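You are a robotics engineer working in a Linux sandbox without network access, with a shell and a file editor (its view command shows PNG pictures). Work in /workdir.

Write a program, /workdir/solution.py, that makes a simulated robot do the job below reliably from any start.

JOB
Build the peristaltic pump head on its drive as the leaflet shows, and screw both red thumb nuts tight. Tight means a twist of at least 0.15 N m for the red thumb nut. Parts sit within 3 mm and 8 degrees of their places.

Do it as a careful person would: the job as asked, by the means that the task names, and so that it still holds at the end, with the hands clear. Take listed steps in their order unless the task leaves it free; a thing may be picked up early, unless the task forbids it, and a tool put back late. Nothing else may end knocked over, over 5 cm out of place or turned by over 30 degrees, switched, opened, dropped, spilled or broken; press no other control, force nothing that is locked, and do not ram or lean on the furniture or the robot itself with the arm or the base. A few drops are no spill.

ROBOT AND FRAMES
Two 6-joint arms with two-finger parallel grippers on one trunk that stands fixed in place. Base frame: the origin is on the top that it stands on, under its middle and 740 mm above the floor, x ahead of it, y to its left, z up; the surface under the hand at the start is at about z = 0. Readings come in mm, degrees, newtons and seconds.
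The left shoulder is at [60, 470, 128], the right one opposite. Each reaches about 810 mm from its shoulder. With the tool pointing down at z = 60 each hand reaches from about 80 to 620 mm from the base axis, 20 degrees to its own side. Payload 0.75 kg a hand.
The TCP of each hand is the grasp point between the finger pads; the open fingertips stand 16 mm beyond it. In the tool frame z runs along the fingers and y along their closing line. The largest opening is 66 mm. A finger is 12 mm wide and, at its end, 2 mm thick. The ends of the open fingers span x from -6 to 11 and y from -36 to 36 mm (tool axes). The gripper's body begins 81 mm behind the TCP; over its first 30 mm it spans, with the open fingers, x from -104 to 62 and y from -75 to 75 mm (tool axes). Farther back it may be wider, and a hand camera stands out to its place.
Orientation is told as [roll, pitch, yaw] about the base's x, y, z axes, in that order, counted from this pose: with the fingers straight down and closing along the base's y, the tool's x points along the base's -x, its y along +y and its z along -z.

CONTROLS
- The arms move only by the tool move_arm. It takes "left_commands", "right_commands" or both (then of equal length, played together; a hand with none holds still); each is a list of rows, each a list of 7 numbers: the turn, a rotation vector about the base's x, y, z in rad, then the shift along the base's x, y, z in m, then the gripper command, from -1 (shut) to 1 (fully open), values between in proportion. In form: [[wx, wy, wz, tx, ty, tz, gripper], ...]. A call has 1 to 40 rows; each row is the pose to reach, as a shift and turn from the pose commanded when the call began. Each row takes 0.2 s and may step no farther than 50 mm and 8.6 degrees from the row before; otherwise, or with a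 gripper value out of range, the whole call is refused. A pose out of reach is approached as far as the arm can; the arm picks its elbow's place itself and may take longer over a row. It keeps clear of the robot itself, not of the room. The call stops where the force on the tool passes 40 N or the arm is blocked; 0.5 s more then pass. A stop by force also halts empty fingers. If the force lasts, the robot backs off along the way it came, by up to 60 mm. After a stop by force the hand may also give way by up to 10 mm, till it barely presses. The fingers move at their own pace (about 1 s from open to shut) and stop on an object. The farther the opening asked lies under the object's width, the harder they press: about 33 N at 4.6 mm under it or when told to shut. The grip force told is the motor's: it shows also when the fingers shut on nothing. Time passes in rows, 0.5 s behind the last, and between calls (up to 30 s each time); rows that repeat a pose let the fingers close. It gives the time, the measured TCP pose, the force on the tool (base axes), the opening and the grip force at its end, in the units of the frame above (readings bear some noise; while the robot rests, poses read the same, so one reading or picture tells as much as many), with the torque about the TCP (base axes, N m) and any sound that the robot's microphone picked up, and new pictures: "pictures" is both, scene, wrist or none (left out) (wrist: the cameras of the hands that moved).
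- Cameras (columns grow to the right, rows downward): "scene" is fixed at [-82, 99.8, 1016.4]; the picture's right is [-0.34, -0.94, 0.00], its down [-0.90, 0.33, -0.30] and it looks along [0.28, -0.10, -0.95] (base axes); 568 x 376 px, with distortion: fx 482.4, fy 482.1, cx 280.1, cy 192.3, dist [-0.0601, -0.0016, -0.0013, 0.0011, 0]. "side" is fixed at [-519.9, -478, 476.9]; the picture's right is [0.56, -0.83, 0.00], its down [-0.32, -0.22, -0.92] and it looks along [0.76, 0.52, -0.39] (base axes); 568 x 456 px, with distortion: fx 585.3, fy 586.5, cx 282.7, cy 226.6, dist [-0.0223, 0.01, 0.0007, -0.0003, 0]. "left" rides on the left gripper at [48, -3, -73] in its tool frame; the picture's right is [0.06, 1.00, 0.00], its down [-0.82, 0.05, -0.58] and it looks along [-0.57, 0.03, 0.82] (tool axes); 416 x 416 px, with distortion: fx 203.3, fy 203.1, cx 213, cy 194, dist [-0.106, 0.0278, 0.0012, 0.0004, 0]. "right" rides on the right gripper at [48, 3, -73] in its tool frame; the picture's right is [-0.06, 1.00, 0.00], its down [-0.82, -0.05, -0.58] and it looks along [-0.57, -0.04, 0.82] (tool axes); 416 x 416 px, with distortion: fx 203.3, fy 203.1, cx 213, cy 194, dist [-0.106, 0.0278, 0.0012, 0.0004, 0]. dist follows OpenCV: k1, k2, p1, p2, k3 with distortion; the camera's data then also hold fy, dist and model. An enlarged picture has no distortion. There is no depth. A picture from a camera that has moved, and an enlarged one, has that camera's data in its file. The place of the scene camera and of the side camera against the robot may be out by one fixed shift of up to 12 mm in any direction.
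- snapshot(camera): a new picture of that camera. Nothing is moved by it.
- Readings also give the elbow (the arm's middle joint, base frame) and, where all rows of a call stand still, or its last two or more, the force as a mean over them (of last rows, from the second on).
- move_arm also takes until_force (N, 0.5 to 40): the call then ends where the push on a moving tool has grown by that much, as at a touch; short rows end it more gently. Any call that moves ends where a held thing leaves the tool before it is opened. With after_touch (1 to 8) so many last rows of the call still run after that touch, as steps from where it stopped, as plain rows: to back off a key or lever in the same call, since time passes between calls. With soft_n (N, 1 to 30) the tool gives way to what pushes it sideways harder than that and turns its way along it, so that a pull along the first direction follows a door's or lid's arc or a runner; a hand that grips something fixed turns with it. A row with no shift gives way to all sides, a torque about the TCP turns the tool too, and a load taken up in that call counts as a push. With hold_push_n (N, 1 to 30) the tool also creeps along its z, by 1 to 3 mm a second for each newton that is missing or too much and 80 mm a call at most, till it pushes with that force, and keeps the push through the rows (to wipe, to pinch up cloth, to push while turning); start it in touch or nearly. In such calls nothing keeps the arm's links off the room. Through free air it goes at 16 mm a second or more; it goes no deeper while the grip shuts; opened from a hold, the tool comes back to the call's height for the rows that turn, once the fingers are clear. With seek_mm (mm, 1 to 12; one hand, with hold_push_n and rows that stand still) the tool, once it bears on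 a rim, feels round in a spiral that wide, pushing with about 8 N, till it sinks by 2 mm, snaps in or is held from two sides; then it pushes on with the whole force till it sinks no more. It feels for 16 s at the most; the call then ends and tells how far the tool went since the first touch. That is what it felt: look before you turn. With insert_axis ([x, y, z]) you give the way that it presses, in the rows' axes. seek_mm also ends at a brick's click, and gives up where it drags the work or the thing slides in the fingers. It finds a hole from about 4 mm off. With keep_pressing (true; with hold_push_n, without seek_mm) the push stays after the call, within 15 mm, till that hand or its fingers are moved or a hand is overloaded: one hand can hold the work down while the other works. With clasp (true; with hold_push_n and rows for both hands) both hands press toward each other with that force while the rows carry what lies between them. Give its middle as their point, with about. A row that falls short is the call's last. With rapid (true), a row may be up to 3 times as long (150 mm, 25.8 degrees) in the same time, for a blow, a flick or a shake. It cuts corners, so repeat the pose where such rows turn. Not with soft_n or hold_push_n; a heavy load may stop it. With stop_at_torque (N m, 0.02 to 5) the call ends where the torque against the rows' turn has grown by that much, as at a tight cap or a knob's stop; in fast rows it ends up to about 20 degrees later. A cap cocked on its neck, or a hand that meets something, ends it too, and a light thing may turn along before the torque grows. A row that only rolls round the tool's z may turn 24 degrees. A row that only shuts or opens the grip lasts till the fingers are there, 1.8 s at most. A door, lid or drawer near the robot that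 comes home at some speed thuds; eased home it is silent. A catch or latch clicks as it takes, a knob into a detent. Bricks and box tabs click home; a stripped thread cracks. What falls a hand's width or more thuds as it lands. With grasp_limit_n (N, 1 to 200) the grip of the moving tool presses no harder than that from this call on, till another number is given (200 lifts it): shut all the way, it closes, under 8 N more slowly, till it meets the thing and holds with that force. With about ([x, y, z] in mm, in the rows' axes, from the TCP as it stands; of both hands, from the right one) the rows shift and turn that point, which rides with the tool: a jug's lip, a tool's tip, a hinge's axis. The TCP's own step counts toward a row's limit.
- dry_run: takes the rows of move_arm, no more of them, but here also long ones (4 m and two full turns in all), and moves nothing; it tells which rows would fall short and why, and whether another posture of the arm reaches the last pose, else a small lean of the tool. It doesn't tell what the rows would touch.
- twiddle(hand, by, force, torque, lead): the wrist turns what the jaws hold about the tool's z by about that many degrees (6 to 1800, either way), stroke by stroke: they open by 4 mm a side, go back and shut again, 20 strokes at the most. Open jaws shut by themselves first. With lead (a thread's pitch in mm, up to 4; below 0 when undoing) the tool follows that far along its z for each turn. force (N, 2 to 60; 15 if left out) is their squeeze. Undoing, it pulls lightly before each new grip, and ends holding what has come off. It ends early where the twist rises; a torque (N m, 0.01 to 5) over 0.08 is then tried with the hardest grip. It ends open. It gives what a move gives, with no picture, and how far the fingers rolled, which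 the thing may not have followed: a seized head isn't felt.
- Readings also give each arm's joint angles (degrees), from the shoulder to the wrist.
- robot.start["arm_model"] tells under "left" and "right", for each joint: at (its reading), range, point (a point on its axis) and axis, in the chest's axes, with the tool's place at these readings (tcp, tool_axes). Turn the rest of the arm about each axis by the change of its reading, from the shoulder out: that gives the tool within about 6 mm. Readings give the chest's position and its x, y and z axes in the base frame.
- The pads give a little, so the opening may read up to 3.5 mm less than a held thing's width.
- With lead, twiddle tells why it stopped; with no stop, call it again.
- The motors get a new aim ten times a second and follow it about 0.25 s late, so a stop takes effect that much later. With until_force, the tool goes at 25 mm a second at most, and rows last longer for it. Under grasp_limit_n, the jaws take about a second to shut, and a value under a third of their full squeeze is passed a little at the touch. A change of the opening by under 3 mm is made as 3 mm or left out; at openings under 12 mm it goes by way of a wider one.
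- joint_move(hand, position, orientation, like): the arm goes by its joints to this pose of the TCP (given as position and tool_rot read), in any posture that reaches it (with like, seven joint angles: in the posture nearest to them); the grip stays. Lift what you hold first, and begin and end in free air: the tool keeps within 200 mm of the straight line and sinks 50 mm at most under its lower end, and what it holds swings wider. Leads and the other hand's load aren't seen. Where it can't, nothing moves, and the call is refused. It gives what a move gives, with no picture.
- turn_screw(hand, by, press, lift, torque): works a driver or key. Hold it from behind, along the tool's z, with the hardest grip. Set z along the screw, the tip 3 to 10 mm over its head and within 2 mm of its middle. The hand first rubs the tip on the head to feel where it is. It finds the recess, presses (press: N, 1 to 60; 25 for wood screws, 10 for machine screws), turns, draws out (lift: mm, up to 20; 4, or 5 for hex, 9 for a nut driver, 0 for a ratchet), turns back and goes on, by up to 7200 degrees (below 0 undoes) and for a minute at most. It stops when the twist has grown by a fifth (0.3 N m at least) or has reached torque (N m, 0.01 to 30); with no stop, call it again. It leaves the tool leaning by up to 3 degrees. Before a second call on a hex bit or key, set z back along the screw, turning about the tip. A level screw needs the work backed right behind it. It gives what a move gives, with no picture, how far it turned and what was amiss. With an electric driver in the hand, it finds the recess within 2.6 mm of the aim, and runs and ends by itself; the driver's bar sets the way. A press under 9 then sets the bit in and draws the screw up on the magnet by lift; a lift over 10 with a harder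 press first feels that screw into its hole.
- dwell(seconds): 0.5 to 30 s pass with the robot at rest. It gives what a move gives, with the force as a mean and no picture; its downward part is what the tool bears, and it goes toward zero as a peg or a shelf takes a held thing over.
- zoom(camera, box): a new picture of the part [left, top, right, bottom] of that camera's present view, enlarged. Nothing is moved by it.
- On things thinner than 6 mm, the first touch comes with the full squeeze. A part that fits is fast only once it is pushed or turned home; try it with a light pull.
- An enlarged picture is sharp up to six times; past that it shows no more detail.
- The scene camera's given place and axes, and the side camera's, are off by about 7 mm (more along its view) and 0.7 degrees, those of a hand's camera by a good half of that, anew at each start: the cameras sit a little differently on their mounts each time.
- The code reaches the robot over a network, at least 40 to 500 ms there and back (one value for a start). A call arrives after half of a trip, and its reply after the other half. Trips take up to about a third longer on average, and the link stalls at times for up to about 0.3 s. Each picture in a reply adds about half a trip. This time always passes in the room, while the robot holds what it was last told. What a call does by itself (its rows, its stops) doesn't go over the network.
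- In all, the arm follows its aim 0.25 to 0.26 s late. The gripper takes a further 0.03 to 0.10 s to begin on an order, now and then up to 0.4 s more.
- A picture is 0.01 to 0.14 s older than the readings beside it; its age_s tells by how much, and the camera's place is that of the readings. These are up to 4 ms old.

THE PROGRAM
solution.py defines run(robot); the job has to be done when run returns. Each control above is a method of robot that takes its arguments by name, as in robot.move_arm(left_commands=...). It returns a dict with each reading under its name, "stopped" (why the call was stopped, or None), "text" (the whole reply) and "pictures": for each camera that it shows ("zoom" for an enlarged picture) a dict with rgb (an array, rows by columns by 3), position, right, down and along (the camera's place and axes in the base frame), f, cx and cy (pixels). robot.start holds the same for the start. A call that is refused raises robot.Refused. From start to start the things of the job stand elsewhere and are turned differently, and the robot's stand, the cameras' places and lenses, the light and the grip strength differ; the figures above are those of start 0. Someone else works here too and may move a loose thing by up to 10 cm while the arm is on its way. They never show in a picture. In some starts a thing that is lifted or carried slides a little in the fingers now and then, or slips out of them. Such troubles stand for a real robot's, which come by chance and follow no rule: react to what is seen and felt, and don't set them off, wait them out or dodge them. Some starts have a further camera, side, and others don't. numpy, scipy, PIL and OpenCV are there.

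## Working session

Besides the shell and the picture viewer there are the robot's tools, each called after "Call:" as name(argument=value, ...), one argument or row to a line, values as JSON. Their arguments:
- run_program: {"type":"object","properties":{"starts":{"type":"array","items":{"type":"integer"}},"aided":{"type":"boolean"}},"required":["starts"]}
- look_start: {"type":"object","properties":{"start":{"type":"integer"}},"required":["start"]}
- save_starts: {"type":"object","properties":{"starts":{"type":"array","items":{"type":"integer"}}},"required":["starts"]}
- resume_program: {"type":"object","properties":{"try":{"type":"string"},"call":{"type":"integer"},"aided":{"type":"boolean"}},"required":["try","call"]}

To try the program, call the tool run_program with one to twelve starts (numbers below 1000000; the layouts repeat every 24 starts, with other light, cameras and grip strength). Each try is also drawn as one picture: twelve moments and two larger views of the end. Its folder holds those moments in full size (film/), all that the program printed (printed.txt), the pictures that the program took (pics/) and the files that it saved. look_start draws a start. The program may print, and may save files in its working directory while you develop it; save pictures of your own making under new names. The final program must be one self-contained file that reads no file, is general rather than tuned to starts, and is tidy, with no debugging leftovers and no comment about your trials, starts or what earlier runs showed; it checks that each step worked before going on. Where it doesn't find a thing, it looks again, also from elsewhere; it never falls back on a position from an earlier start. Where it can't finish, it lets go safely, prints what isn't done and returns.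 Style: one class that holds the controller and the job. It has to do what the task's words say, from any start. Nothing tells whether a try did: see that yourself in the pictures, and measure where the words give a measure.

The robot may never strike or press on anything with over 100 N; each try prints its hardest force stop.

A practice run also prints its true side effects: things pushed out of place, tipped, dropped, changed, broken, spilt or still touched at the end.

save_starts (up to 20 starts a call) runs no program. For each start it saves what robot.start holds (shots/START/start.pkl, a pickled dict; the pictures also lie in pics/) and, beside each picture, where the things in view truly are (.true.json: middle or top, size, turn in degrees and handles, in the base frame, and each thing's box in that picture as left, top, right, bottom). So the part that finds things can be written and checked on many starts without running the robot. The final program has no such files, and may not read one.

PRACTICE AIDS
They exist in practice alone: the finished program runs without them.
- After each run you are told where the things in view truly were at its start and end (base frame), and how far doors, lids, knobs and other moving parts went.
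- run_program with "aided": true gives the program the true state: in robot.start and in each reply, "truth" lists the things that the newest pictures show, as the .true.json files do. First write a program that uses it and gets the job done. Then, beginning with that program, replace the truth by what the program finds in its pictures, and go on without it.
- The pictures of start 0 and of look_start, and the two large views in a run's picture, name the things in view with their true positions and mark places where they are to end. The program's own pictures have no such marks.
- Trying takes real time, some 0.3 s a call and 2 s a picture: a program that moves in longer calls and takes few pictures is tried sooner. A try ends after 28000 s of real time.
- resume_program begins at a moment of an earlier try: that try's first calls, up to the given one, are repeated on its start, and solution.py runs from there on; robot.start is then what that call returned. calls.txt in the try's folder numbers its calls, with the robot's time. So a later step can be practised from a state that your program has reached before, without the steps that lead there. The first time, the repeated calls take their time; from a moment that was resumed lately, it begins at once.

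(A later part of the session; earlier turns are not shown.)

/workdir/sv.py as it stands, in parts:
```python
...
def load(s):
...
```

```bash
cd /workdir && cat src/e_planning.py
```

```text
# ---------------------------------------------------------------- planning grips and routes

def grip_table(point, depth, across, width, play, yaws, leans, cost=0.0):
    """Ways to hold a part: this point of it lies between the pads, depth above the fingertips."""
    grips = []
    for lean in leans:
        for yaw in yaws:
            rot = about_z(yaw) @ turn([0.0, np.radians(lean), 0.0]) @ DOWN
            grips.append(SimpleNamespace(
                tool=frame(rot, point - rot @ [across, 0.0, FINGERTIP - depth]), yaw=yaw, lean=lean,
                style=(width, depth, lean), width=width, opening=min(FULL_OPENING, width + 2 * play),
                square=not lean and across < 1, cost=cost + (min(abs(lean), 50) / 15) ** 1.5))
    return grips


ALL_ROUND, LEANS = range(0, 360, 15), (0, 15, -15, 30, -30, 45, -45)
SLIGHT_LEANS = (4, -4, 7, -7)
GRIPS = {
    "rotor": (grip_table((0, 0, 20), 7, 2.0, 21.0, 6, range(45, 360, 90), [0])
              + grip_table((0, 0, 3), 2, 2.5, 58.0, 4, ALL_ROUND, (*LEANS, 60, -60), 4.0)),
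    "roller": (grip_table((0, 0, 12), 7, 2.5, 16.0, 6, ALL_ROUND, LEANS)
               + grip_table((0, 0, 13), 6, 2.5, 16.0, 5, ALL_ROUND, SLIGHT_LEANS, 4.0)
               + grip_table((0, 0, 12), 6, 6.0, 16.0, 5, ALL_ROUND, LEANS[:5], 3.0)
               + grip_table((0, 0, 9.5), 1.0, 3.0, 16.0, 6, ALL_ROUND, (45, -45), 2.0)
               + grip_table((0, 0, 9.5), 4.0, 3.0, 16.0, 6, (0, 180), (90, -90))),
    "plate": grip_table((0, 0, 5), 4, 2.5, 58.0, 4, ALL_ROUND, LEANS[:5]),
    "cassette": grip_table((0, 62, 16), 9, 2.5, 24.0, 7, (90, 270), LEANS[:5]),
    "nut": (grip_table((0, 0, 9.5), 6, 0.5, 20.4, 6, ALL_ROUND, LEANS)
            + grip_table((0, 0, 10.5), 5, 1.5, 20.4, 5, ALL_ROUND, SLIGHT_LEANS, 4.0)
            + grip_table((0, 0, 9.5), 5, 6.0, 20.4, 5, ALL_ROUND, LEANS, 3.0)
            + grip_table((0, 0, 9.0), 2.0, 3.0, 20.4, 6, ALL_ROUND, (45, -45), 2.0)
            + grip_table((0, 0, 6.5), 2.0, 3.0, 20.4, 6, ALL_ROUND, (135, -135))
            + grip_table((0, 0, 9.0), 5.0, 3.0, 20.4, 6, (0, 180), (90, -90))),
}
SYMMETRY = {"rotor": 90, "roller": 15, "plate": 90, "cassette": 360, "nut": 15}
STANDOFF, WIDE_BERTH, TRAVEL_HEIGHT = 45.0, 22.0, 190.0
EASY, DETOUR = 14.0, 5.0          # costs: the most for a way that is taken at once, and that of a change of grip


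def backed_off(tool, length):
    return tool @ frame(None, (0, 0, -length))


def raised(pose, height):
    return frame(pose[:3, :3], pose[:3, 3] + height * UP)


def room(arm, tool, opening, things, load=None, floor=0.0):
    """How far (mm) the hand, what it holds and the forearm stay from the table and the things."""
    hand, stand = hand_shape(round(opening)), posture(arm, tool)
    points = [carry(tool, hand.skin), np.linspace(stand.elbow, stand.wrist, 12)]
    needs = [hand.room, np.full(12, 40.0)]
    if load:
        points.append(carry(tool @ load.in_tool, load.shape.skin))
        needs.append(np.zeros(len(load.shape.skin)))
    points, needs = np.vstack(points), np.concatenate(needs)
    least = min(WIDE_BERTH + 20, (points[:, 2] - floor - needs).min())
    for thing in things:
        near = ((points - middle_of(thing)) ** 2).sum(1) < (thing.shape.radius + thing.doubt + least + needs) ** 2
        if near.any():
            apart = distance(thing.shape.solids, carry(inverse(thing.pose), points[near]))
            least = min(least, (apart - needs[near]).min() - thing.doubt)
    return least


def hold_cost(arm, part, pose, tool, opening, things, putting=False):
    """What speaks against taking a part that lies at a pose, or against putting it there."""
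    if tool[2, 2] > -0.45:
        return np.inf
    stations = [raised(tool, 1.4 * way) if putting else backed_off(tool, way) for way in (0, STANDOFF / 3, STANDOFF)]
    cost = max(strain(arm, station) for station in stations)
    if cost == np.inf or any(np.linalg.norm(gap(tool, bar) * [1, 1, 1, 60, 60, 60]) < 12 for bar in arm.barred):
        return np.inf
    floor = lowest(part.shape, pose)
    least = min(room(arm, station, opening, things, floor=floor if floor < 4 else 0.0) for station in stations)
    if least < (0.5 if putting else -3.5):
        return np.inf
    cost += 12 / (least + 0.5) if least > 0.5 else 30 - 8 * least
    return cost + max(0.0, 6 - room(arm, tool, opening, [arm.guard], floor=-50)) / 1.5


def best_put(arm, part, in_tool, opening, places, things):
    """The easiest way to put a held part at one of some places, each given with the cost of going on from there."""
    best, grip = SimpleNamespace(cost=np.inf), inverse(in_tool)
    for onward, place in sorted(places, key=lambda pair: pair[0]):
        for spin in range(0, 360, SYMMETRY[part.kind]) if onward + 1 < best.cost else []:
            pose = place @ frame(about_z(spin))
            cost = onward + hold_cost(arm, part, pose, pose @ grip, opening, things, True)
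            if cost < best.cost:
                best = SimpleNamespace(cost=cost, pose=pose, place=place)
    return best


def best_transfer(arms, part, places, things, square=False):
    """The best way in which one hand can take a part and put it at one of some places; its cost may be infinite."""
    styles, best = {}, SimpleNamespace(cost=np.inf)
    for grip in GRIPS[part.kind]:
        if grip.square or not square:
            styles.setdefault((grip.style, grip.yaw % SYMMETRY[part.kind]), []).append(grip)
    ends = [part.pose, upended(part.shape, part.pose)] if part.kind == "roller" and is_lying(part.pose) else [part.pose]
    onward = min([cost for cost, _ in places], default=np.inf)
    for grips, arm, pose in product(sorted(styles.values(), key=lambda grips: grips[0].cost), arms, ends):
        if grips[0].cost + onward < best.cost:
            cost, grip = min(((grip.cost + hold_cost(arm, part, pose, pose @ grip.tool, grip.opening, things), grip)
                              for grip in grips), key=lambda pair: pair[0])
            if cost + onward < best.cost:
                cost += best_put(arm, part, inverse(grip.tool), grip.opening, places, things).cost
                if cost < best.cost:
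                    best = SimpleNamespace(arm=arm, grip=grip, pose=pose, cost=cost)
    return best


def sweep(arm, opening, things):
    """The least and the greatest roll (degrees) through which the wrist can turn freely where it is."""
    def room_at(roll):
        return room(arm, true_pose(arm, rolled(arm, arm.joints, roll)), opening, things)

    ends, needed = [], min(10.0, room_at(roll_of(arm)) - 1)
    for step in (-10, 10):
        roll = roll_of(arm)
        while (roll + step) / step < 16 and room_at(roll + step) > needed:
            roll += step
        ends.append(roll)
    return ends


def free_spots(table, radius, arms, things):
    """Bare and roomy places on the table: some that both hands reach, and some for each hand alone."""
    bare = (table > 0.4).astype(np.uint8)
    border = cv2.convexHull(cv2.findNonZero(cv2.erode(bare, np.ones((7, 7)))))
    whole = cv2.fillConvexPoly(np.zeros_like(bare), border, 1)
    clear, inside = (cv2.distanceTransform(mask, cv2.DIST_L2, 5)[::3, ::3] * CELL for mask in (bare, whole))
    points = np.pad(GROUND[::3, ::3][(clear > radius + 6) & (inside > 120)], ((0, 0), (0, 1)))
    low, high = (np.min([distance(thing.shape.solids, carry(inverse(thing.pose), points + height * UP)) - thing.doubt
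                         for thing in things if height < thing.shape.middle[2] * 2], axis=0) for height in (3, 60))
    roomy, spots = np.minimum(low - radius, 40) + 0.4 * np.minimum(high, 130) - 0.03 * np.abs(points[:, 1]), []
    for group, count, easy in ((arms, 8, 530), (arms[:1], 11, 380), (arms[1:], 14, 380)):
        reach = np.max([np.linalg.norm((points - arm.shoulder)[:, :2], axis=1) for arm in group], axis=0)
        for index in np.argsort(np.maximum(reach - easy, 0) - roomy):
            if len(spots) == count:
                break
            if low[index] > radius + 12 and all(np.linalg.norm(points[index] - spot) > 35 for spot in spots):
                spots.append(points[index])
    return spots


def lying_at(shape, rot, spot):
    """The pose of a thing that rests on the table with its middle over a spot."""
    return frame(rot, spot - rot @ shape.middle * [1, 1, 0] - lowest(shape, frame(rot)) * UP)


def open_ground(arm):
    return np.array([220.0, 200.0 * arm.side])


def within_reach(arm, position, yaw):
    """Easy poses with the fingers down, as near as may be to the one asked for."""
    easy = np.append(open_ground(arm), position[2])
    for share in np.linspace(0, 1, 21):
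        for change in (0, 30, -30, 60, -60, 90, -90, 135, -135, 180):
            pose = tool_pose(position + share * (easy - position), yaw + change)
            if strain(arm, pose) < 3:
                yield pose


def route(arm, goal, opening, things):
    """A path to a pose that gives everything a wide berth, except as it begins and ends; None if there is none."""
    start, chance, things = true_pose(arm), np.random.default_rng(0), [*things, arm.guard]
    ends = [(pose[:3, 3], room(arm, pose, opening, things, arm.load)) for pose in (start, goal)]
    if room(arm, goal, opening, things[:-1], arm.load) < -1:
        return None

    def leg(first, last):
        least = np.inf
        for pose in glide(arm, first, last, 12.0):
            free = room(arm, pose, opening, things, arm.load)
            need = min([berth] + [at_end - 1.5 + 0.15 * np.linalg.norm(pose[:3, 3] - end) for end, at_end in ends])
            if free < need or (strain(arm, pose) == np.inf and np.linalg.norm(pose[:3, 3] - ends[0][0]) > 30):
                return None
            least = min(least, free)
        return glide(arm, first, last, float(np.clip(1.2 * least, 12, 36)))

    def onward(pose, scatter):
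        """A stop higher up, or at random one that lies aside and toward the arm's open ground."""
        rise, inward, upright = scatter * chance.random(3)
        stop = raised(pose, max(TRAVEL_HEIGHT - pose[2, 3], 0.0) * (1 - rise))
        stop[:2, 3] += inward ** 2 * (open_ground(arm) - stop[:2, 3])
        return nudged(stop, scatter * chance.normal(size=6) * [35, 35, 15, 0.1, 0.1, 0.3]
                      + np.append(np.zeros(3), upright * swing_between(pose[:3, 2], -UP)))

    def shortest(stops):
        if len(stops) < 2:
            return []
        return next(poses + shortest(stops[i:]) for i in range(len(stops) - 1, 0, -1)
                    for poses in [leg(stops[0], stops[i]) or (i == 1 and glide(arm, *stops[:2], 12.0))] if poses)

    trees = [[start]], [[goal]]       # rows of stops that lead away from either end
    for attempt in range(800):
        berth = WIDE_BERTH if attempt < 300 else WIDE_BERTH / 2
        tree, other = trees[attempt % 2], trees[1 - attempt % 2]
        branch = tree[chance.integers(len(tree))]
        branch = branch + [onward(branch[-1], min(attempt // 2 / 12, 1.0))]
        if leg(*branch[-2:]):
            tree.append(branch)
            for link in other[:-3:-1]:
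                if leg(branch[-1], link[-1]):
                    return shortest(link + branch[::-1] if attempt % 2 else branch + link[::-1])
    return None
```

```bash
cd /workdir && cat src/c_arms.py
```

```text
# ---------------------------------------------------------------- the arms

FINGERTIP, FULL_OPENING = 16.0, 66.0       # tool z of the fingertips, and the jaws' widest gap
DOWN = np.diag([-1.0, 1.0, -1.0])
# How far an arm may differ from its readings: six joints, its foot's shift and its foot's tilt.
ARM_SPREAD = np.concatenate([np.radians([1.5, 0.7, 0.7, 3.5, 2.5, 3.0]), [6.0, 4.0, 1.5], np.radians([0.35, 0.35])])


def new_arm(name, start):
    model = start["arm_model"][name]
    chest = frame(np.array(start["chest axes"], float).T, start["chest position"])
    moving = [i for i, (low, high) in enumerate(model["range"]) if high > low]
    points = carry(chest, np.array(model["point"])[moving])
    tool = chest @ frame(Rotation.from_matrix(np.array(model["tool_axes"]).T).as_matrix(), model["tcp"])
    shoulder, elbow, wrist = points[1], points[2], points[4]
    arm = SimpleNamespace(
        name=name, side=np.sign(shoulder[1]), moving=moving, rest=np.radians(model["at"])[moving], points=points,
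        axes=unit(np.array(model["axis"])[moving] @ chest[:3, :3].T), tool=tool, shoulder=shoulder,
        upper=np.linalg.norm(elbow - shoulder), fore=np.linalg.norm(wrist - elbow),
        hand=np.linalg.norm(tool[:3, 3] - wrist), errors=np.zeros(len(ARM_SPREAD)), asked=FULL_OPENING, load=None,
        guard=new_thing("guard", frame(None, shoulder * [1, 1, 0])),
        barred=[])                # poses of the tool that have come to nothing since a part was last taken
    take_readings(arm, start)
    arm.handed = np.sign(arm.axes[5] @ tool[:3, 2])
    arm.lead = np.minimum(*give(arm, arm.joints))
    arm.mount = inverse(arm.read) @ view_of(start["pictures"][name]).pose
    arm.lens = view_of(start["pictures"][name])
    return arm


def take_readings(arm, reply):
    rot = Rotation.from_euler("xyz", reply[arm.name + "_tool_rot"], degrees=True).as_matrix() @ DOWN
    arm.read = frame(rot, reply[arm.name + "_position"])
    arm.joints = solve(arm, arm.read, np.radians(reply[arm.name + "_joint angles"])[arm.moving])
    arm.opening = reply[arm.name + "_gripper_width"]
    arm.force = np.array(reply[arm.name + "_ft_force"], float)
    arm.twist = reply[arm.name + "_moment"][2]


def forward(arm, joints):
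    """The tool's pose at these joint angles, and how it moves with each of them."""
    chain, points, axes = np.eye(4), [], []
    for point, axis, angle in zip(arm.points, arm.axes, joints - arm.rest):
        points.append(chain[:3, :3] @ point + chain[:3, 3])
        axes.append(chain[:3, :3] @ axis)
        rot = turn(axis * angle)
        chain = chain @ frame(rot, point - rot @ point)
    pose = chain @ arm.tool
    return pose, np.vstack([np.cross(axes, pose[:3, 3] - np.array(points)).T, np.transpose(axes)])


def solve(arm, pose, joints):
    """The joint angles near the given ones that put the tool at a pose."""
    lengths = np.array([1, 1, 1, 200, 200, 200.0])
    for _ in range(12):
        now, slope = forward(arm, joints)
        miss, slope = gap(now, pose) * lengths, slope * lengths[:, None]
        if np.abs(miss).max() < 0.01:
            break
        joints = joints + np.clip(np.linalg.solve(slope.T @ slope + 25 * np.eye(6), slope.T @ miss), -0.3, 0.3)
    return joints


def roll_of(arm):
    """The wrist's roll in degrees, which grows as the hand turns clockwise."""
    return arm.handed * np.degrees(arm.joints[5])


def rolled(arm, joints, degrees):
    return np.append(joints[:5], arm.handed * np.radians(degrees))


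def foot_error(arm, errors):
    rot = turn([errors[9], errors[10], 0.0])
    return frame(rot, arm.shoulder - rot @ arm.shoulder + errors[6:9])


def true_pose(arm, joints=None, errors=None):
    """Where the tool really is at these joint readings."""
    joints = arm.joints if joints is None else joints
    errors = arm.errors if errors is None else errors
    return foot_error(arm, errors) @ forward(arm, joints + errors[:6])[0]


def joints_along(arm, poses):
    """What the joints will read along a path of true poses."""
    joints, stations = arm.joints + arm.errors[:6], []
    for pose in poses:
        joints = solve(arm, inverse(foot_error(arm, arm.errors)) @ pose, joints)
        stations.append(joints - arm.errors[:6])
    return stations


def give(arm, joints):
    """How far each joint sags past its aim, and how far the aim has to run ahead before the joint follows."""
    reach = np.hypot(*(carry(forward(arm, joints)[0], [0, 0, -arm.hand]) - arm.shoulder)[:2])
    return np.radians([[0.0, 0.00316 * reach - 0.15, 0.37, 0.0, 0.0, 0.0],
                       [0.13, 0.26 + 0.00192 * reach, 0.35, 0.1, 0.16, 0.19]])


def commands(arm, stations):
    """The commanded poses that take the joints through stations, from the present one on; the last aim; and
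    where friction will let the joints come to rest."""
    lead, last, resting = arm.lead, arm.joints, arm.joints
    before = last + lead - give(arm, last)[0]
    poses = [forward(arm, before)[0]]
    for joints in stations:
        (sag, play), moves = give(arm, joints), np.abs(joints - last) > 1e-7
        lead, last = np.where(moves, np.clip(lead + 8 * (joints - last), -play, play), lead), joints
        aim, resting = last + lead - sag, np.clip(resting, last + lead - play, last + lead + play)
        shift, spin = np.split(gap(poses[-1], forward(arm, aim)[0]), 2)
        steps = [np.linalg.norm(shift) / 44, np.linalg.norm(spin) / 0.135] if moves[:5].any() else []
        count = 1 + int(max([*steps, abs(aim - before)[5] / (0.135 if steps else 0.4)]))
        poses += [forward(arm, between)[0] for between in np.linspace(before, aim, count + 1)[1:]]
        before = aim
    return poses, last + lead, resting


def rows_of(poses, opening):
    """The rows that lead from the first of some commanded poses through the others."""
    grip, rows, last = float(np.clip(2 * opening / FULL_OPENING - 1, -1, 1)), [], np.zeros(3)
    for pose in poses[1:]:
        shift, spin = np.split(gap(poses[0], pose), 2)
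        last = min(spin, spin - 2 * np.pi * unit(spin), key=lambda way: np.linalg.norm(way - last))
        rows.append([*last.tolist(), *(shift / 1000).tolist(), grip])
    return rows


def trimmed(arm, miss, point):
    """Joint readings that take up a small miss at a point of the tool, sparing the joints that stick most."""
    pose, slope = forward(arm, arm.joints + arm.errors[:6])
    slope[:3] += np.cross(slope[3:].T, pose[:3, :3] @ point).T
    weights = 1 / np.array([0.25, 0.25, 1.0, 0.01, 0.01, 0.007])
    slope, stiffness = slope * weights[:, None], np.diag(np.radians([2, 0.5, 1, 2, 2, 2]) ** -2.0)
    return arm.joints + np.linalg.solve(slope.T @ slope + stiffness, slope.T @ (miss * weights))


def posture(arm, pose):
    """How the arm stands, elbow up, with its tool at a pose (mm and degrees)."""
    shoulder = arm.shoulder + arm.errors[6:9]
    wrist = pose[:3, 3] - arm.hand * pose[:3, 2]
    reach = wrist - shoulder
    span, heading = np.linalg.norm(reach), np.arctan2(reach[1], reach[0])
    across = np.array([-np.sin(heading), np.cos(heading), 0.0])
    raised = np.arccos(np.clip((arm.upper ** 2 + span ** 2 - arm.fore ** 2) / (2 * arm.upper * span), -1, 1))
    elbow = shoulder + turn(-raised * across) @ reach * arm.upper / span
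    forearm = unit(wrist - elbow)
    hinge = unit(cross(forearm, pose[:3, 2]))
    return SimpleNamespace(
        shoulder=shoulder, elbow=elbow, wrist=wrist, span=span, heading=np.degrees(heading),
        bend=np.degrees(np.arccos(np.clip(forearm @ pose[:3, 2], -1, 1))),
        twist=np.degrees(np.arccos(np.clip(hinge @ across, -1, 1))),
        roll=np.degrees(np.arctan2(hinge @ pose[:3, 0], hinge @ pose[:3, 1])))


def strain(arm, pose):
    """How awkward a pose is for an arm: 0 is easy, and infinite is out of its reach."""
    stand = posture(arm, pose)
    spare = arm.upper + arm.fore - stand.span
    if spare < 12 or stand.span < 130 or not 15 < stand.bend < 119 or stand.twist > 75 or abs(stand.roll) > 158:
        return np.inf
    return (max(0.0, 45 - spare) / 12) ** 2 + (max(0.0, abs(stand.roll) - 100) / 40) ** 2 + (stand.twist / 45) ** 2


def tool_pose(position, yaw, swing=(0.0, 0.0, 0.0)):
    return frame(turn(swing) @ about_z(yaw) @ DOWN, position)


def heading_of(tool):
    return yaw_of(tool[:3, :3] @ DOWN)


def glide(arm, start, goal, pace=30.0):
    """Poses along a straight line; the hand turns whichever way its wrist allows."""
    ends = []
    for pose in (start, goal):
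        swing, stand = swing_between(-UP, pose[:3, 2]), posture(arm, pose)
        yaw = yaw_of(turn(-swing) @ pose[:3, :3] @ DOWN)
        heading = wrap(stand.heading + 90 * arm.side) - 90 * arm.side
        ends.append(np.concatenate([pose[:3, 3], swing, [heading - stand.roll + wrap(yaw - heading + stand.roll)]]))
    change = ends[1] - ends[0]
    count = max(np.linalg.norm(change[:3]) / pace, (np.degrees(np.linalg.norm(change[3:6])) + abs(change[6])) / 7)
    count = max(1, int(np.ceil(count)))
    return [tool_pose(at[:3], at[6], at[3:6]) for at in (ends[0] + change * (i + 1) / count for i in range(count))]


def finger_shape(opening):
    """The outline of the two fingers as the hand's camera sees it, in the tool's frame."""
    shape, sight = new_shape(), np.array([-4.0, 0.0, 9.0])
    for side in (1, -1):
        near, far, root, outer, flank = ((x, side * (opening / 2 + y), z) for x, y, z in (
            (8.8, -0.05, 16), (-1.0, -0.15, 15.8), (-21.2, 5.55, -40), (8.8, 1.75, 16), (11.6, 7.85, 2)))
        for start, end, out, pitch in ((near, far, (0, -side, 0), 1.0), (far, root, (0, -side, 0), 2.0),
                                       (outer, flank, (1, 0, 0), 1.0)):
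            step = unit(np.subtract(end, start))
            add_line(shape, start + step, end - step, out + sight, out - sight, DARK, pitch=pitch)
    return shape


def finger_solids(opening, side):
    """One finger, from its root to its tip, in the tool's frame."""
    levels = [(-75, -24, 24, 5, 28), (-50, -29, 30, 5, 28), (-37, -22, 22, 4, 26), (-14, -12, 15, 1, 15),
              (4, -6, 11.3, 0, 7), (FINGERTIP, -3, 9, 0, 2)]
    sizes = [(x0, x1, *sorted((side * (opening / 2 + y0), side * (opening / 2 + y1)))) for _, x0, x1, y0, y1 in levels]
    return [solid("box", levels[i][0], levels[i + 1][0], sizes[i], sizes[i + 1]) for i in range(len(levels) - 1)]


HAND_BODY = skin([solid("box", -96, -75, (-20, 20, -76, 76)), solid("box", -102, -96, (-36, 32, -76, 76)),
                  solid("box", -86, -75, (42, 63, -10, 10), (52, 55, -10, 10)),
                  solid("box", -96, -95, (48, 52, -10, 10)),
                  solid("box", -121, -99, (-116, -39, -22, 22), (-105, -98, -22, 22)),
                  solid("box", -141, -121, (-80, -39, -22, 22), (-116, -39, -22, 22)),
                  solid("cone", -215, -135, (0, 0, 42))], 11.0)


@lru_cache(maxsize=None)
def hand_shape(opening):
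    """The fingers as screens, and the hand's skin with the room that each of its points needs."""
    fingers = [finger_solids(opening, side) for side in (1, -1)]
    points = np.vstack([skin(finger[3:], 3.5) for finger in fingers] + [skin(finger[:3], 10.0) for finger in fingers]
                       + [HAND_BODY])
    return SimpleNamespace(fingers=[body(*finger) for finger in fingers], skin=points,
                           room=np.interp(-points[:, 2], [-5, 20, 80], [0.0, 1.0, 5.0]))


def camera_mount(arm, view):
    """The camera's pose on the hand, from where a picture shows the fingers; None if they aren't made out."""
    shape = finger_shape(view.opening)
    view = SimpleNamespace(**{**vars(view), "pose": arm.mount, "screens": []})
    points, _, out, _, _ = outline(shape, arm.mount[:3, 3])
    points, out = points[points[:, 2] > -5], out[points[:, 2] > -5]
    shifts = np.stack(np.meshgrid(*[np.arange(-12.0, 13)] * 3), axis=-1).reshape(-1, 1, 3)
    light = np.log(cv2.GaussianBlur(view.rgb.mean(2), (0, 0), 1.5) + 15)
    beside, within = (sampled(light, project(view, points + step * unit(out) + shifts)) for step in (1.5, -1.5))
    guess = frame(None, shifts[np.minimum(beside - within, 0.6).mean(1).argmax(), 0])
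    fit = fit_shape(shape, guess, view, (2.0, 1.0, 0.6), (8, 8, 8, 0.6, 0.6, 0.6))
    return inverse(fit.pose) @ arm.mount if fit.share > 0.7 and fit.count > 50 else None


def calibrate(arms, sightings):
    """Set the arms' errors so that all sightings of the drive agree, and give the drive's pose."""
    def unpacked(values):
        errors = {arm.name: part * ARM_SPREAD for arm, part in zip(arms, values[3:].reshape(len(arms), -1))}
        return frame(about_z(values[2]), (values[0], values[1], 0.0)), errors

    def residuals(values):
        drive, errors = unpacked(values)
        return np.concatenate([values[3:]] + [
            gap(drive, true_pose(seen.arm, seen.joints, errors[seen.arm.name]) @ seen.in_tool) / seen.spread
            for seen in sightings])

    last = true_pose(sightings[-1].arm, sightings[-1].joints) @ sightings[-1].in_tool
    start = np.concatenate([last[:2, 3], [yaw_of(last)]] + [arm.errors / ARM_SPREAD for arm in arms])
    drive, errors = unpacked(least_squares(residuals, start, loss="soft_l1", f_scale=2.0).x)
    for arm in arms:
        arm.errors = errors[arm.name]
    return drive


def sighting(view, fit):
    spread = np.hypot(fit.error, [0.4, 0.4, 0.4, 0.25, 0.25, 0.25])
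    return SimpleNamespace(arm=view.arm, joints=view.joints, in_tool=inverse(view.tool) @ fit.pose,
                           spread=np.concatenate([spread[:3], np.radians(spread[3:])]))


def placed(view):
    """A hand camera's view, put where the arm's calibration says it was taken."""
    view.tool = true_pose(view.arm, view.joints)
    view.pose = view.tool @ view.arm.mount
    view.screens = [(finger, view.tool, 0.6) for finger in hand_shape(round(view.opening)).fingers]
    return view
```

```bash
cd /workdir && ./tr.sh 048_start352 130 162 | cut -c1-220; echo ...; ./tr.sh 048_start352 204 235 | cut -c1-260; cat tr.sh
```

```text
130 mv 1 went [-0.5 0.5 -0.6] off [0.5 0.1 -0.8 0. 0. 0.] F [4.2 -7.5 0.5] w 14.5 j-66 M0.01 
131 fit held roller 0.88/66 at [2.4 0. 19.8] yaw 38.3 tilt 179.7 d [0.2 -0. -0.4 -0. -0.2 -0.]
132 fit drive 0.76/252 at [226.8 36.9 0.3] yaw -177.3 tilt 0.9 d [-0.1 -0.1 -0.2 0.1 0. 0.]
133 fit rotor 0.87/297 at [227.4 36.4 69.5] yaw -87.4 tilt 0.7 d [-0. 0. 0.1 0. 0. -0.]
133 >settle L [251. 37.2 125.1] 0.6 [[2.4 0. 19.8]]
133 <line_up [251. 37.2 95.1]
133 >insert L [251. 37.2 95.1]
133 >settle L [251. 37.2 124.1] 0.7 [[2.4 0. 19.8]]
133 >press_on L [251. 37.2 115.1] 18
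134 mv 3 went [-0.4 -0.8 -9.5] off [-0.1 -0.6 0.2 0.1 -0. 0.1] F [0.9 -1.4 3.] w 14.5 j-66 M0.01 18 
134 >press_on L [251. 37.2 94.1] 18
135 mv 6 went [0.2 -0. -19.8] off [0.2 -0.6 1.4 -0. 0.2 -0.2] F [0.2 0.6 8.7] w 14.5 j-65 M-0.01 18 
136 mv 1 went [0.4 -0.2 -0.2] off [0.6 -0.9 1.2 -0. -0.2 -0.2] F [2.7 -4.3 9.9] w 14.5 j-65 M0.02 18 
136 <insert True
136 >let_go L 45.0
137 mv 1 went [-0.3 0.9 -2.] off [-0.3 0.9 -2. -0.1 -0. 0.] F [2.3 -4.5 3.2] w 27.6 j-65 M0.02 
138 mv 5 went [-0.7 0.6 43.6] off [-0.7 0.6 -1.4 0.3 0. 0.1] F [-0.2 0.4 -3.9] w 27.6 j-66 M-0.02 
138 <let_go roller[249.1 36.5 75.5]
138 >inspect L roller[249.1 36.5 75.5] rotor[227.4 36.4 69.5] [[0. 21. 6.] [-21. 0. 6.]]
138 >seated L roller[249.1 36.5 75.5] [248.4 37.3 75.4] 26.0
139 fit roller 0.93/89 at [247.6 36.9 75.7] yaw 17.6 tilt 0.8 d [-0.8 -0.4 0.4 0.1 0. -0.]
139 fit roller 0.93/89 at [247.6 36.9 75.9] yaw 17.6 tilt 0.8 d [-0.9 -0.5 -4.4 0.1 0. 0.]
139 fit roller 0.34/41 at [248.1 36.7 86.1] yaw 17.6 tilt 0.9 d [-0.3 -0.6 0.8 -0.6 0.5 0.]
139 fit roller 0.32/40 at [248.3 36.8 91.9] yaw 17.6 tilt 1.3 d [-0.2 -0.6 1.5 0.5 0.3 0.]
139 fit roller 0.29/36 at [247.5 36.6 94.2] yaw 17.6 tilt 1.6 d [-0.9 -0.7 -1.2 -0.4 1.2 0.]
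139 fit roller 0.23/29 at [246.3 36.4 98.1] yaw 17.6 tilt 1.9 d [-2.2 -0.9 -2.2 -0.5 1.5 0.1]
139 fit roller 0.08/9 at [248.5 37.1 105.2] yaw 17.6 tilt 0.4 d [0. -0.2 -0.1 -0.3 -0.2 -0.]
139 <seated True
139 <inspect True
139 >accept roller[247.6 36.9 75.7]
139 CHECKPOINT 139
139 >fit_part roller
139 >fetch roller [[0.0 [226.5 57.3 75.7]]]
139 >way_for roller[-5.1 -143.9 -2.2] [[0.0 [226.5 57.3 75.7]]]
139 <way_for .
139 >take roller[-5.1 -143.9 -2.2] .
139 >travel L [-2.1 -132.9 62.7] 28.0
140 mv 21 went [-248.6 -167.4 -75.] off [4. 3.3 -0.8 0.5 0.2 1.5] F [0.9 12.5 -0.7] w 27.6 j12 M-0.01 
140 >examine L roller[-5.1 -143.9 -2.2]
141 fit roller* 0.99/125 at [-5.5 -134.7 -2.7] yaw 0.1 tilt 1.0 d [-0.5 9.2 -0.5 0.8 0.7 0.1]
141 fit roller* 0.99/125 at [-5.5 -134.7 -2.7] yaw 0.1 tilt 1.0 d [0.6 2.8 -2.7 0.8 0.7 0.1]
141 fit roller* 0.61/46 at [-4.6 -129. 3.3] yaw -11.5 tilt 97.6 d [2. 0.3 -4.3 7.6 -0. -10.8]
141 >review L [-5.4 -134.8 6.8] roller[-5.5 -134.7 -2.7]
143 >fetch roller [[0.0 [226.5 57.3 75.7]]]
143 >way_for roller[-5.5 -134.7 -2.7] [[0.0 [226.5 57.3 75.7]]]
143 <way_for .
143 >take roller[-5.5 -134.7 -2.7] .
143 >travel L [1. -125.6 62.2] 28.0
144 mv 4 went [0.9 3.7 0.7] off [1.8 -0.3 0.4 -0. 0.1 0.8] F [0.2 9.9 -1.] w 27.6 j31 M0.03 
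144 >examine L roller[-5.5 -134.7 -2.7]
145 fit roller* 0.98/124 at [-5.4 -134.9 -2.4] yaw 0.1 tilt 1.1 d [0.1 -0.2 0.3 0.9 0.6 0.]
145 >review L [-5.3 -135. 7.1] roller[-5.4 -134.9 -2.4]
147 >fetch roller [[0.0 [226.5 57.3 75.7]]]
147 >way_for roller[-5.4 -134.9 -2.4] [[0.0 [226.5 57.3 75.7]]]
147 <way_for .
147 >take roller[-5.4 -134.9 -2.4] .
147 >travel R [-2.5 -144. 64.1] 26.0
147 >park L
147 >travel L [200. 360. 300.] 66.0
148 mv 26 went [-7.1 0.7 8.] off [-204.3 -485.2 -229.4 -12.7 -2.7 -65.2] F [0.7 10.1 -1.] w 65.5 j19 M0.00 
149 mv 11 went [-144.3 162.7 -170.3] off [55.4 -55.9 66.2 -4.5 2. -14.3] F [3. -6.7 9.6] w 25.5 j-9 M0.31 
149 >examine R roller[-5.4 -134.9 -2.4]
150 fit roller* 0.99/126 at [-4.3 -142.5 -0.8] yaw 0.2 tilt 0.4 d [1.1 -7.6 1.6 0.3 -0.2 0.]
150 >review R [-4.3 -142.5 8.7] roller[-4.3 -142.5 -0.8]
152 >fetch roller [[0.0 [226.5 57.3 75.7]]]
152 >way_for roller[-4.3 -142.5 -0.8] [[0.0 [226.5 57.3 75.7]]]
152 <way_for .
152 >take roller[-4.3 -142.5 -0.8] .
152 >travel R [-4.5 -151.3 65.8] 26.0
153 mv 3 went [-1. 0.4 -1.4] off [56.3 -48.3 63.1 -3.7 3.1 0.8] F [2.2 -5.8 10.2] w 25.5 j-9 M0.35 
153 >examine R roller[-4.3 -142.5 -0.8]
154 fit roller* 1.00/127 at [-4.3 -142.5 -0.5] yaw 0.2 tilt 0.3 d [-0.1 -0.1 0.3 0.2 -0.2 0.]
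154 >review R [-4.4 -142.6 9.] roller[-4.3 -142.5 -0.5]
156 >fetch roller [[0.0 [226.5 57.3 75.7]]]
156 >way_for roller[-4.3 -142.5 -0.5] [[0.0 [226.5 57.3 75.7]]]
156 <way_for .
156 >take roller[-4.3 -142.5 -0.5] .
156 >travel R [-0.3 -150.1 66.1] 26.0
157 mv 5 went [-0.2 -0.4 -1.5] off [52. -49.9 61.3 -4.4 2.3 -29.1] F [1.1 -4.4 7.5] w 25.5 j-9 M0.28 
157 >examine R roller[-4.3 -142.5 -0.5]
158 fit roller* 1.00/127 at [-4.5 -142.8 -0.7] yaw 0.2 tilt 0.3 d [-0.1 -0.3 -0.2 0.2 -0.2 -0.]
158 >review R [-4.5 -142.8 8.8] roller[-4.5 -142.8 -0.7]
160 >fetch roller [[0.0 [226.5 57.3 75.7]]]
160 >way_for roller[-4.5 -142.8 -0.7] [[0.0 [226.5 57.3 75.7]]]
160 <way_for .
160 >take roller[-4.5 -142.8 -0.7] .
160 >travel R [-6.8 -151.2 65.9] 26.0
161 mv 4 went [0. -0.2 -0.7] off [58.5 -49. 60.8 -3.5 3.6 15.8] F [2.5 -4.2 6.] w 25.5 j-9 M0.25 
161 >examine R roller[-4.5 -142.8 -0.7]
162 fit roller* 1.00/127 at [-4.4 -142.7 -0.6] yaw 0.2 tilt 0.3 d [0.1 0.1 0.1 0.2 -0.2 -0.]
162 >review R [-4.4 -142.7 8.9] roller[-4.4 -142.7 -0.6]
...
204 >fetch roller [[0.0 [226.5 57.3 75.7]]]
204 >way_for roller[-4.1 -142.8 -1.4] [[0.0 [226.5 57.3 75.7]]]
204 <way_for .
204 >take roller[-4.1 -142.8 -1.4] .
204 >travel R [2.9 -138.6 65.3] 26.0
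205 mv 23 went [-0. 0.9 -0.3] off [31.6 -47.8 47. -4.9 -1.8 -135.8] F [3.1 -11. 15.9] w 25.5 j18 M0.53 
205 >examine R roller[-4.1 -142.8 -1.4]
206 fit roller* 1.00/127 at [-4. -142.7 -1.2] yaw 0.1 tilt 0.3 d [0.1 0.1 0.2 -0. -0.3 -0.]
206 >review R [-4. -142.7 8.3] roller[-4. -142.7 -1.2]
208 >fetch roller [[0.0 [226.5 57.3 75.7]]]
208 >way_for roller[-4. -142.7 -1.2] [[0.0 [226.5 57.3 75.7]]]
208 <way_for .
208 >take roller[-4. -142.7 -1.2] .
208 >travel R [-12.5 -140.5 65.4] 26.0
209 mv 16 went [-6.3 2.9 -2.1] off [40.7 -43.1 44.7 -0.6 5.9 78.7] F [1.9 -3.3 4.6] w 24.8 j32 M0.23 w 5 (right hand): the force on the tool passed it
209 PRINT the right hand was stopped on its way 
209 >fetch roller [[0.0 [226.5 57.3 75.7]]]
209 >way_for roller[-4. -142.7 -1.2] [[0.0 [226.5 57.3 75.7]]]
209 <way_for .
209 >take roller[-4. -142.7 -1.2] .
209 >travel R [1.6 -136.7 65.5] 26.0
210 mv 27 went [-1. 2.6 -0.8] off [25.5 -44.3 43.9 -5.1 -5.5 -154.4] F [3. -7.1 4.6] w 25.1 j24 M0.06 
210 >examine R roller[-4. -142.7 -1.2]
211 fit roller* 1.00/127 at [-4.2 -142.6 -0.7] yaw 0.1 tilt 0.2 d [-0.2 0.1 0.5 0.1 -0.2 -0.]
211 >review R [-4.2 -142.6 8.8] roller[-4.2 -142.6 -0.7]
213 >fetch roller [[0.0 [226.5 57.3 75.7]]]
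213 >way_for roller[-4.2 -142.6 -0.7] [[0.0 [226.5 57.3 75.7]]]
213 <way_for .
213 >take roller[-4.2 -142.6 -0.7] .
213 >travel R [-11.7 -138.5 66.] 26.0
214 mv 18 went [-4.9 -3.2 -1.] off [34. -45.7 42.5 -2.2 7.2 93.4] F [10.3 -36.2 12.9] w 23.7 j34 M1.52 
214 >examine R roller[-4.2 -142.6 -0.7]
215 fit roller* 0.98/124 at [-4.1 -143. -1.1] yaw 0.1 tilt 0.2 d [0.1 -0.4 -0.4 -0.1 -0.1 -0.]
215 >review R [-4.1 -142.9 8.4] roller[-4.1 -143. -1.1]
217 >fetch roller [[0.0 [226.5 57.3 75.7]]]
217 >way_for roller[-4.1 -143. -1.1] [[0.0 [226.5 57.3 75.7]]]
217 <way_for .
217 >take roller[-4.1 -143. -1.1] .
217 >travel L [3.9 -134.7 63.8] 28.0
217 >park R
217 >travel R [200. -360. 300.] 66.0
218 mv 9 went [177.6 -172.4 184.5] off [-0.2 3.3 -7.1 -0.1 0.3 -4.5] F [-2.6 -2. -6.] w 66.0 j-7 M-0.04 
218 PRINT no free way for the left hand 
218 >fetch roller [[0.0 [226.5 57.3 75.7]]]
218 >way_for roller[-4.1 -143. -1.1] [[0.0 [226.5 57.3 75.7]]]
218 <way_for .
218 >take roller[-4.1 -143. -1.1] .
218 >travel R [-0.1 -135.5 65.6] 26.0
218 >park L
218 >travel L [200. 360. 300.] 66.0
219 mv 29 went [206.3 470.5 247.8] off [-6.9 -2.4 -15.1 -0.3 0.6 -0.8] F [3.4 -3.3 3.8] w 65.5 j9 M0.01 
220 mv 31 went [-202.3 224.8 -231.9] off [-1.6 4.7 -3.4 0.4 -0.1 0.2] F [1.3 -6.2 -0.7] w 26.0 j-154 M0.03 
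220 >examine R roller[-4.1 -143. -1.1]
221 fit roller* 0.98/124 at [-4.1 -141.5 0.] yaw 0.1 tilt 0.5 d [-0. 1.4 1.1 -0.1 0.5 0.]
221 >review R [-4.1 -141.5 9.5] roller[-4.1 -141.5 0.]
223 >settle R [-2.2 -138.8 46.4] 1.0
224 mv 3 went [-1.6 -5.8 -18.2] off [-1.1 2.2 -2.4 0.4 -0.1 0.1] F [0.1 1.3 3.6] w 26.0 j-155 M0.02 
225 mv 1 went [0.3 -1.8 0.4] off [-0.7 0.4 -1.8 0. -0.1 0.2] F [-0.3 4.2 -2.8] w 26.0 j-155 M-0.04 
225 >press_on R [-5.5 -144.3 23.2] 14
226 mv 6 went [-2.9 -3.9 -21.8] off [-0.4 2. -0.6 -0.1 0. 0.2] F [0.2 1.6 2.2] w 26.0 j-156 M0.03 14 
226 >settle R [-5.5 -144.3 23.2] 1.5
227 mv 1 went [0.1 -0.9 -0.6] off [-0.3 1. -1.1 0.1 -0. -0.1] F [-1.2 5.9 -2.7] w 26.0 j-156 M0.02 
228 mv 1 went [0.1 -0.1 0.1] off [0.1 -0.1 0.1 -0.1 0.1 -0.] F [-1.1 6.2 0.1] w 15.0 j-156 M0.02 
229 mv 4 went [-0.5 -0.8 30.] off [-0.7 0.1 -1.2 -0.2 -0.3 -0.1] F [0.8 -0.1 -4.9] w 15.0 j-154 M-0.01 
230 fit held roller 0.90/78 at [8.4 0.1 21.4] yaw 122.3 tilt 161.0 d [0.3 0.1 0.8 -0.4 3.9 1.1]
230 >mount R rotor[227.4 36.4 69.5] [[-21. 0. 6.]]
230 >travel R [226.5 58. 138.7] None
232 mv 35 went [233. 200.3 85.1] off [0.3 -1.9 -1.5 0.1 -0.1 0.1] F [0.3 -0.8 0.6] w 14.7 j-32 M0.00 
232 >line_up R rotor[227.4 36.4 69.5] [-21. 0. 6.] 30.0
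233 fit held roller 0.87/74 at [8.6 0.1 21.4] yaw 123.2 tilt 160.5 d [0.3 0. 0. -0.1 0.5 0.3]
234 fit drive 0.70/235 at [228.5 37.1 -0.2] yaw -177.9 tilt 0.2 d [1.7 0.2 -0.5 -0.5 -0.8 -0.6]
235 fit rotor 0.85/334 at [227.8 37.1 69.] yaw -88.2 tilt 0.4 d [-0.4 -0.1 0. 0.1 0.1 -0.2]
235 >settle R [226.8 58.9 128.1] 0.6 [[8.6 0.1 21.4]]
#!/bin/bash
# tr.sh RUN FROM TO : trace lines of calls FROM..TO, compact
awk -v a=$2 -v b=$3 '$1>=a && $1<=b' runs/$1/trace.txt | sed 's/ err \[.*//; s/  */ /g; s/\[ /[/g; s/ \]/]/g' | grep -v "^ *[0-9]* *<\(press_on\|may_go\|examine\|find\)\|>find\|>take_stock\|>check_load\|>check_base\|>may_go" | cut -c1-${4:-150}
```

```bash
cd /workdir && cat devtail.py | head -120; python3 - <<'E'
import pickle
L=pickle.load(open('runs/048_start352/log.pkl','rb'))
for e in L:
    if isinstance(e,dict) and 'r' in e:
        pass
n=0
for i,e in enumerate(L):
    if isinstance(e,dict) and 'call' in e:
        n+=1
        if n in (140,142,144,146,147,148,149,150):
            print(n,e['call'],str(e['r'].get('text'))[:900] if isinstance(e['r'],dict) else e['r'])
            print()
E
```

```text
import pickle, time, traceback, functools
class Logged:
    def __init__(s, robot):
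        s._r = robot; s.start = robot.start; s.Refused = robot.Refused; s.log = [dict(call='start', r=robot.start)]; s.n = 0; s.lines = []; s.depth = 0
    def __getattr__(s, name):
        f = getattr(s._r, name)
        def g(**k):
            s.n += 1
            try: r = f(**k)
            except s.Refused as e:
                s.log.append(dict(call=name, n=s.n, k=k, refused=str(e))); s.say('REFUSED', name, str(e)[:200]); raise
            s.log.append(dict(call=name, n=s.n, k=k, r=r))
            if name not in ('move_arm', 'zoom', 'snapshot', 'dry_run'): s.say(name, k, r['text'][:0], r.get('stopped'))
            return r
        return g
    def say(s, *a): s.lines.append('%3d ' % s.n + ' ' * s.depth + ' '.join(str(x) for x in a))
    def note(s, tag, **k): s.log.append(dict(call='note', n=s.n, tag=tag, **k))
    def save(s):
        pickle.dump(s.log, open('log.pkl', 'wb')); open('trace.txt', 'w').write('\n'.join(s.lines) + '\n')
R = None
np.set_printoptions(precision=1, suppress=True, linewidth=200)
DEG = np.array([1, 1, 1] + [57.3] * 3)
def brief(x):
    if isinstance(x, SimpleNamespace):
        if hasattr(x, 'shoulder'): return x.name[0].upper()
        if hasattr(x, 'count'): return 'fit %.2f/%d' % (x.share, x.count)
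        if hasattr(x, 'kind'): return '%s%s' % (x.kind, x.pose[:3, 3])
        if hasattr(x, 'style'): return 'grip%s/%d' % (x.style, x.yaw)
        return '.'
    if isinstance(x, np.ndarray): return str(x[:3, 3]) if x.shape == (4, 4) else str(x) if x.size < 7 else '.'
    if isinstance(x, float): return '%.1f' % x
    if isinstance(x, (list, tuple)): return '[%s]' % ' '.join(brief(y) for y in x) if len(x) < 4 else '[%d]' % len(x)
    if isinstance(x, dict): return '.'
    return str(x)
def traced(name, f):
    @functools.wraps(f)
    def g(self, *a, **k):
        R.say('>' + name, *[brief(x) for x in a]); R.depth += 1
        try: r = f(self, *a, **k)
        finally: R.depth -= 1
        if r is not None: R.say('<' + name, brief(r))
        return r
    return g
def instrument():
    global fit_shape, best_fit, calibrate, fit_near
    quiet = {'refresh', 'heard', 'others', 'screens', 'slide', 'seen_by', 'look', 'zoom', 'loose', 'move', 'steer', 'set_jaws', 'move_drive', 'roll', 'wanted', 'approach', 'note', 'is_mounted', 'bare_places'}
    for n, f in list(vars(PumpBuilder).items()):
        if callable(f) and n[0] != '_' and n not in quiet: setattr(PumpBuilder, n, traced(n, f))
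    fp = PumpBuilder.fit_part
    def fit_part(self, kind): checkpoint(self); return fp(self, kind)
    PumpBuilder.fit_part = fit_part
    so = PumpBuilder.tighten
    def tighten(self, nut): checkpoint(self); return so(self, nut)
    PumpBuilder.tighten = tighten
    mv = PumpBuilder.steer
    def steer(self, arm, st, opening=None, hold=1, **o):
        p0 = true_pose(arm); r = mv(self, arm, st, opening, hold, **o); p = true_pose(arm)
        R.say('mv', len(st), 'went', gap(p0, p)[:3], 'off', gap(true_pose(arm, st[-1]), p) * DEG, 'F', arm.force, 'w', arm.opening, 'j%.0f M%.2f' % (roll_of(arm), arm.twist), *o.values(), (r or '')[13:70])
        return r
    PumpBuilder.steer = steer
    state = dict(inside=0); fs, bf, cb = fit_shape, best_fit, calibrate
    def rec(kind, guess, view, r, t0, a=()):
        R.say('fit', kind, '%.2f/%d' % (r.share, r.count), 'at', r.pose[:3, 3], 'yaw %.1f tilt %.1f' % (yaw_of(r.pose), tilt_of(r.pose)), 'd', gap(guess, r.pose) * DEG, 'err', np.array2string(r.error, precision=2), '%.1fs' % (time.process_time() - t0))
        m = r.match
        if m: R.note('fit', kind=kind, rgb=view.rgb.astype(np.uint8), px=project(view, carry(r.pose, m.points)), good=(np.abs(misses(m, r.pose)) < m.slack) & (m.weight > .25), share=r.share, pose=r.pose, guess=guess,
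                     view={k: v for k, v in vars(view).items() if k in ('pose', 'focal', 'centre', 'dist', 'opening', 'tool', 'screens')}, args=a)
    def fit_shape(shape, guess, view, *a):
        t0 = time.process_time(); r = fs(shape, guess, view, *a)
        if not state['inside']: rec(([k for k, v in SHAPES.items() if v is shape] + ['fingers'])[0], guess, view, r, t0, a)
        return r
    def best_fit(kind, guesses, view, *a):
        t0 = time.process_time(); state['inside'] += 1
        try: r = bf(kind, guesses, view, *a)
        finally: state['inside'] -= 1
        rec(kind + '*', guesses[0], view, r, t0, a); return r
    fn = fit_near
    def fit_near(shape, guess, view, *a):
        t0 = time.process_time(); state['inside'] += 1
        try: r = fn(shape, guess, view, *a)
        finally: state['inside'] -= 1
        rec([k for k, v in SHAPES.items() if v is shape][0], guess, view, r, t0, a); return r
    def calibrate(arms, sightings):
        d = cb(arms, sightings)
        R.say('cal', d[:2, 3], '%.1f' % yaw_of(d), *[gap(d, true_pose(s.arm, s.joints) @ s.in_tool) * DEG for s in sightings[-3:]]); return d
    globals().update(fit_shape=fit_shape, best_fit=best_fit, calibrate=calibrate, fit_near=fit_near)
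def checkpoint(B, extra=None):
    R.say('CHECKPOINT', R.n + BASE_CALL); pickle.dump(({k: v for k, v in vars(B).items() if k != 'robot'}, extra), open('ckpt_%d.pkl' % (R.n + BASE_CALL), 'wb'))
def restore(B, path):
    global BASE_CALL
    d, extra = pickle.load(open(path, 'rb')); vars(B).update(d); BASE_CALL = int(path.split('_')[-1][:-4])
    for t in B.things + B.mounted + [a.load for a in B.arms if a.load]: t.shape = SHAPES[t.kind]; vars(t).setdefault('strikes', 0)
    for a in B.arms: vars(a).setdefault('barred', [])
    return extra
BASE_CALL = 0
def run(robot):
    global R
    R = Logged(robot); instrument(); B = PumpBuilder.__new__(PumpBuilder) if 'RESUME' in globals() else PumpBuilder(R); B.robot = R
    import builtins, sys; globals()['print'] = lambda *a: (R.say('PRINT', *a, '' if isinstance(sys.exception(), (RuntimeError, type(None))) else traceback.format_exc()), R.lines.count('') < 6 and (R.lines.append(''), builtins.print(*[str(x)[:70] for x in a])))
    try: dev(B)
    except Exception: R.say(traceback.format_exc()); print(traceback.format_exc()[-200:])
    finally:
        R.say('cpu %.0f' % time.process_time()); R.save()
        pickle.dump({k: v for k, v in vars(B).items() if k != 'robot'}, open('state.pkl', 'wb'))
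def dev(B):
    B.work(); import builtins; builtins.print('done', B.done)
140 move_arm t: 140.5
left_position: [237.3, 12.8, 110.6]
left_tool_rot: [4.5, 0.5, -92.1]
left_ft_force: [1.9, -3.7, 2.1]
left_moment: [0.18, 0.09, 0.01]
left_gripper_width: 14.7
left_grip_force: 31.2
left_joint angles: [70.6, 27.5, 0.0, 73.4, -4.5, 78.0, -20.7]
left_elbow: [124.0, 288.9, 367.2]
right_position: [202.1, -361.0, 301.8]
right_tool_rot: [0.3, 0.1, 49.6]
right_ft_force: [1.3, 0.3, 1.5]
right_moment: [0.0, -0.06, -0.03]
right_gripper_width: 65.8
right_grip_force: 0.1
right_joint angles: [37.2, -31.7, 0.0, 104.9, 0.3, 107.1, -12.4]
right_elbow: [-25.0, -535.0, 415.0]
left joints allow a turn about the tool's z of: [150.0, -190.0]
chest position: [0.0, -0.0, 128.0]
chest axes: [[1.0, 0.0, 0.0], [0.0, 1.0, 0.0], [0.0, 0.0, 1.0]]

142 move_arm t: 143.6
left_position: [237.6, 12.5, 89.6]
left_tool_rot: [4.8, 0.7, -92.6]
left_ft_force: [1.0, -1.9, 3.3]
left_mean force: [0.94, -1.89, 3.63]
left_moment: [0.17, 0.11, 0.04]
left_gripper_width: 27.8
left_grip_force: 0.2
left_joint angles: [70.7, 28.6, 0.0, 75.7, -4.9, 74.6, -20.8]
left_elbow: [124.9, 285.1, 363.1]
right_position: [202.0, -361.1, 301.8]
right_tool_rot: [0.3, 0.1, 49.6]
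right_ft_force: [1.0, 1.7, 0.6]
right_mean force: [0.9, 1.14, 0.4]
right_moment: [0.0, -0.04, -0.04]
right_gripper_width: 65.8
right_grip_force: 0.0
right_joint angles: [37.1, -31.8, 0.0, 104.9, 0.3, 107.1, -12.4]
right_elbow: [-25.0, -535.0, 414.0]
left joints allow a turn about the tool's z of: [150.0, -190.0]
chest position: [0.0, -0.0, 128.0]
chest axes: [[1.0, 0.0, 0.0], [0.0, 1.0, 0.0], [0.0, 0.0, 1.0]]

144 zoom 4.94 times; it has an f, cx and cy of its own
Traceback (most recent call last):
  File "<stdin>", line 11, in <module>
KeyError: 'r'
```

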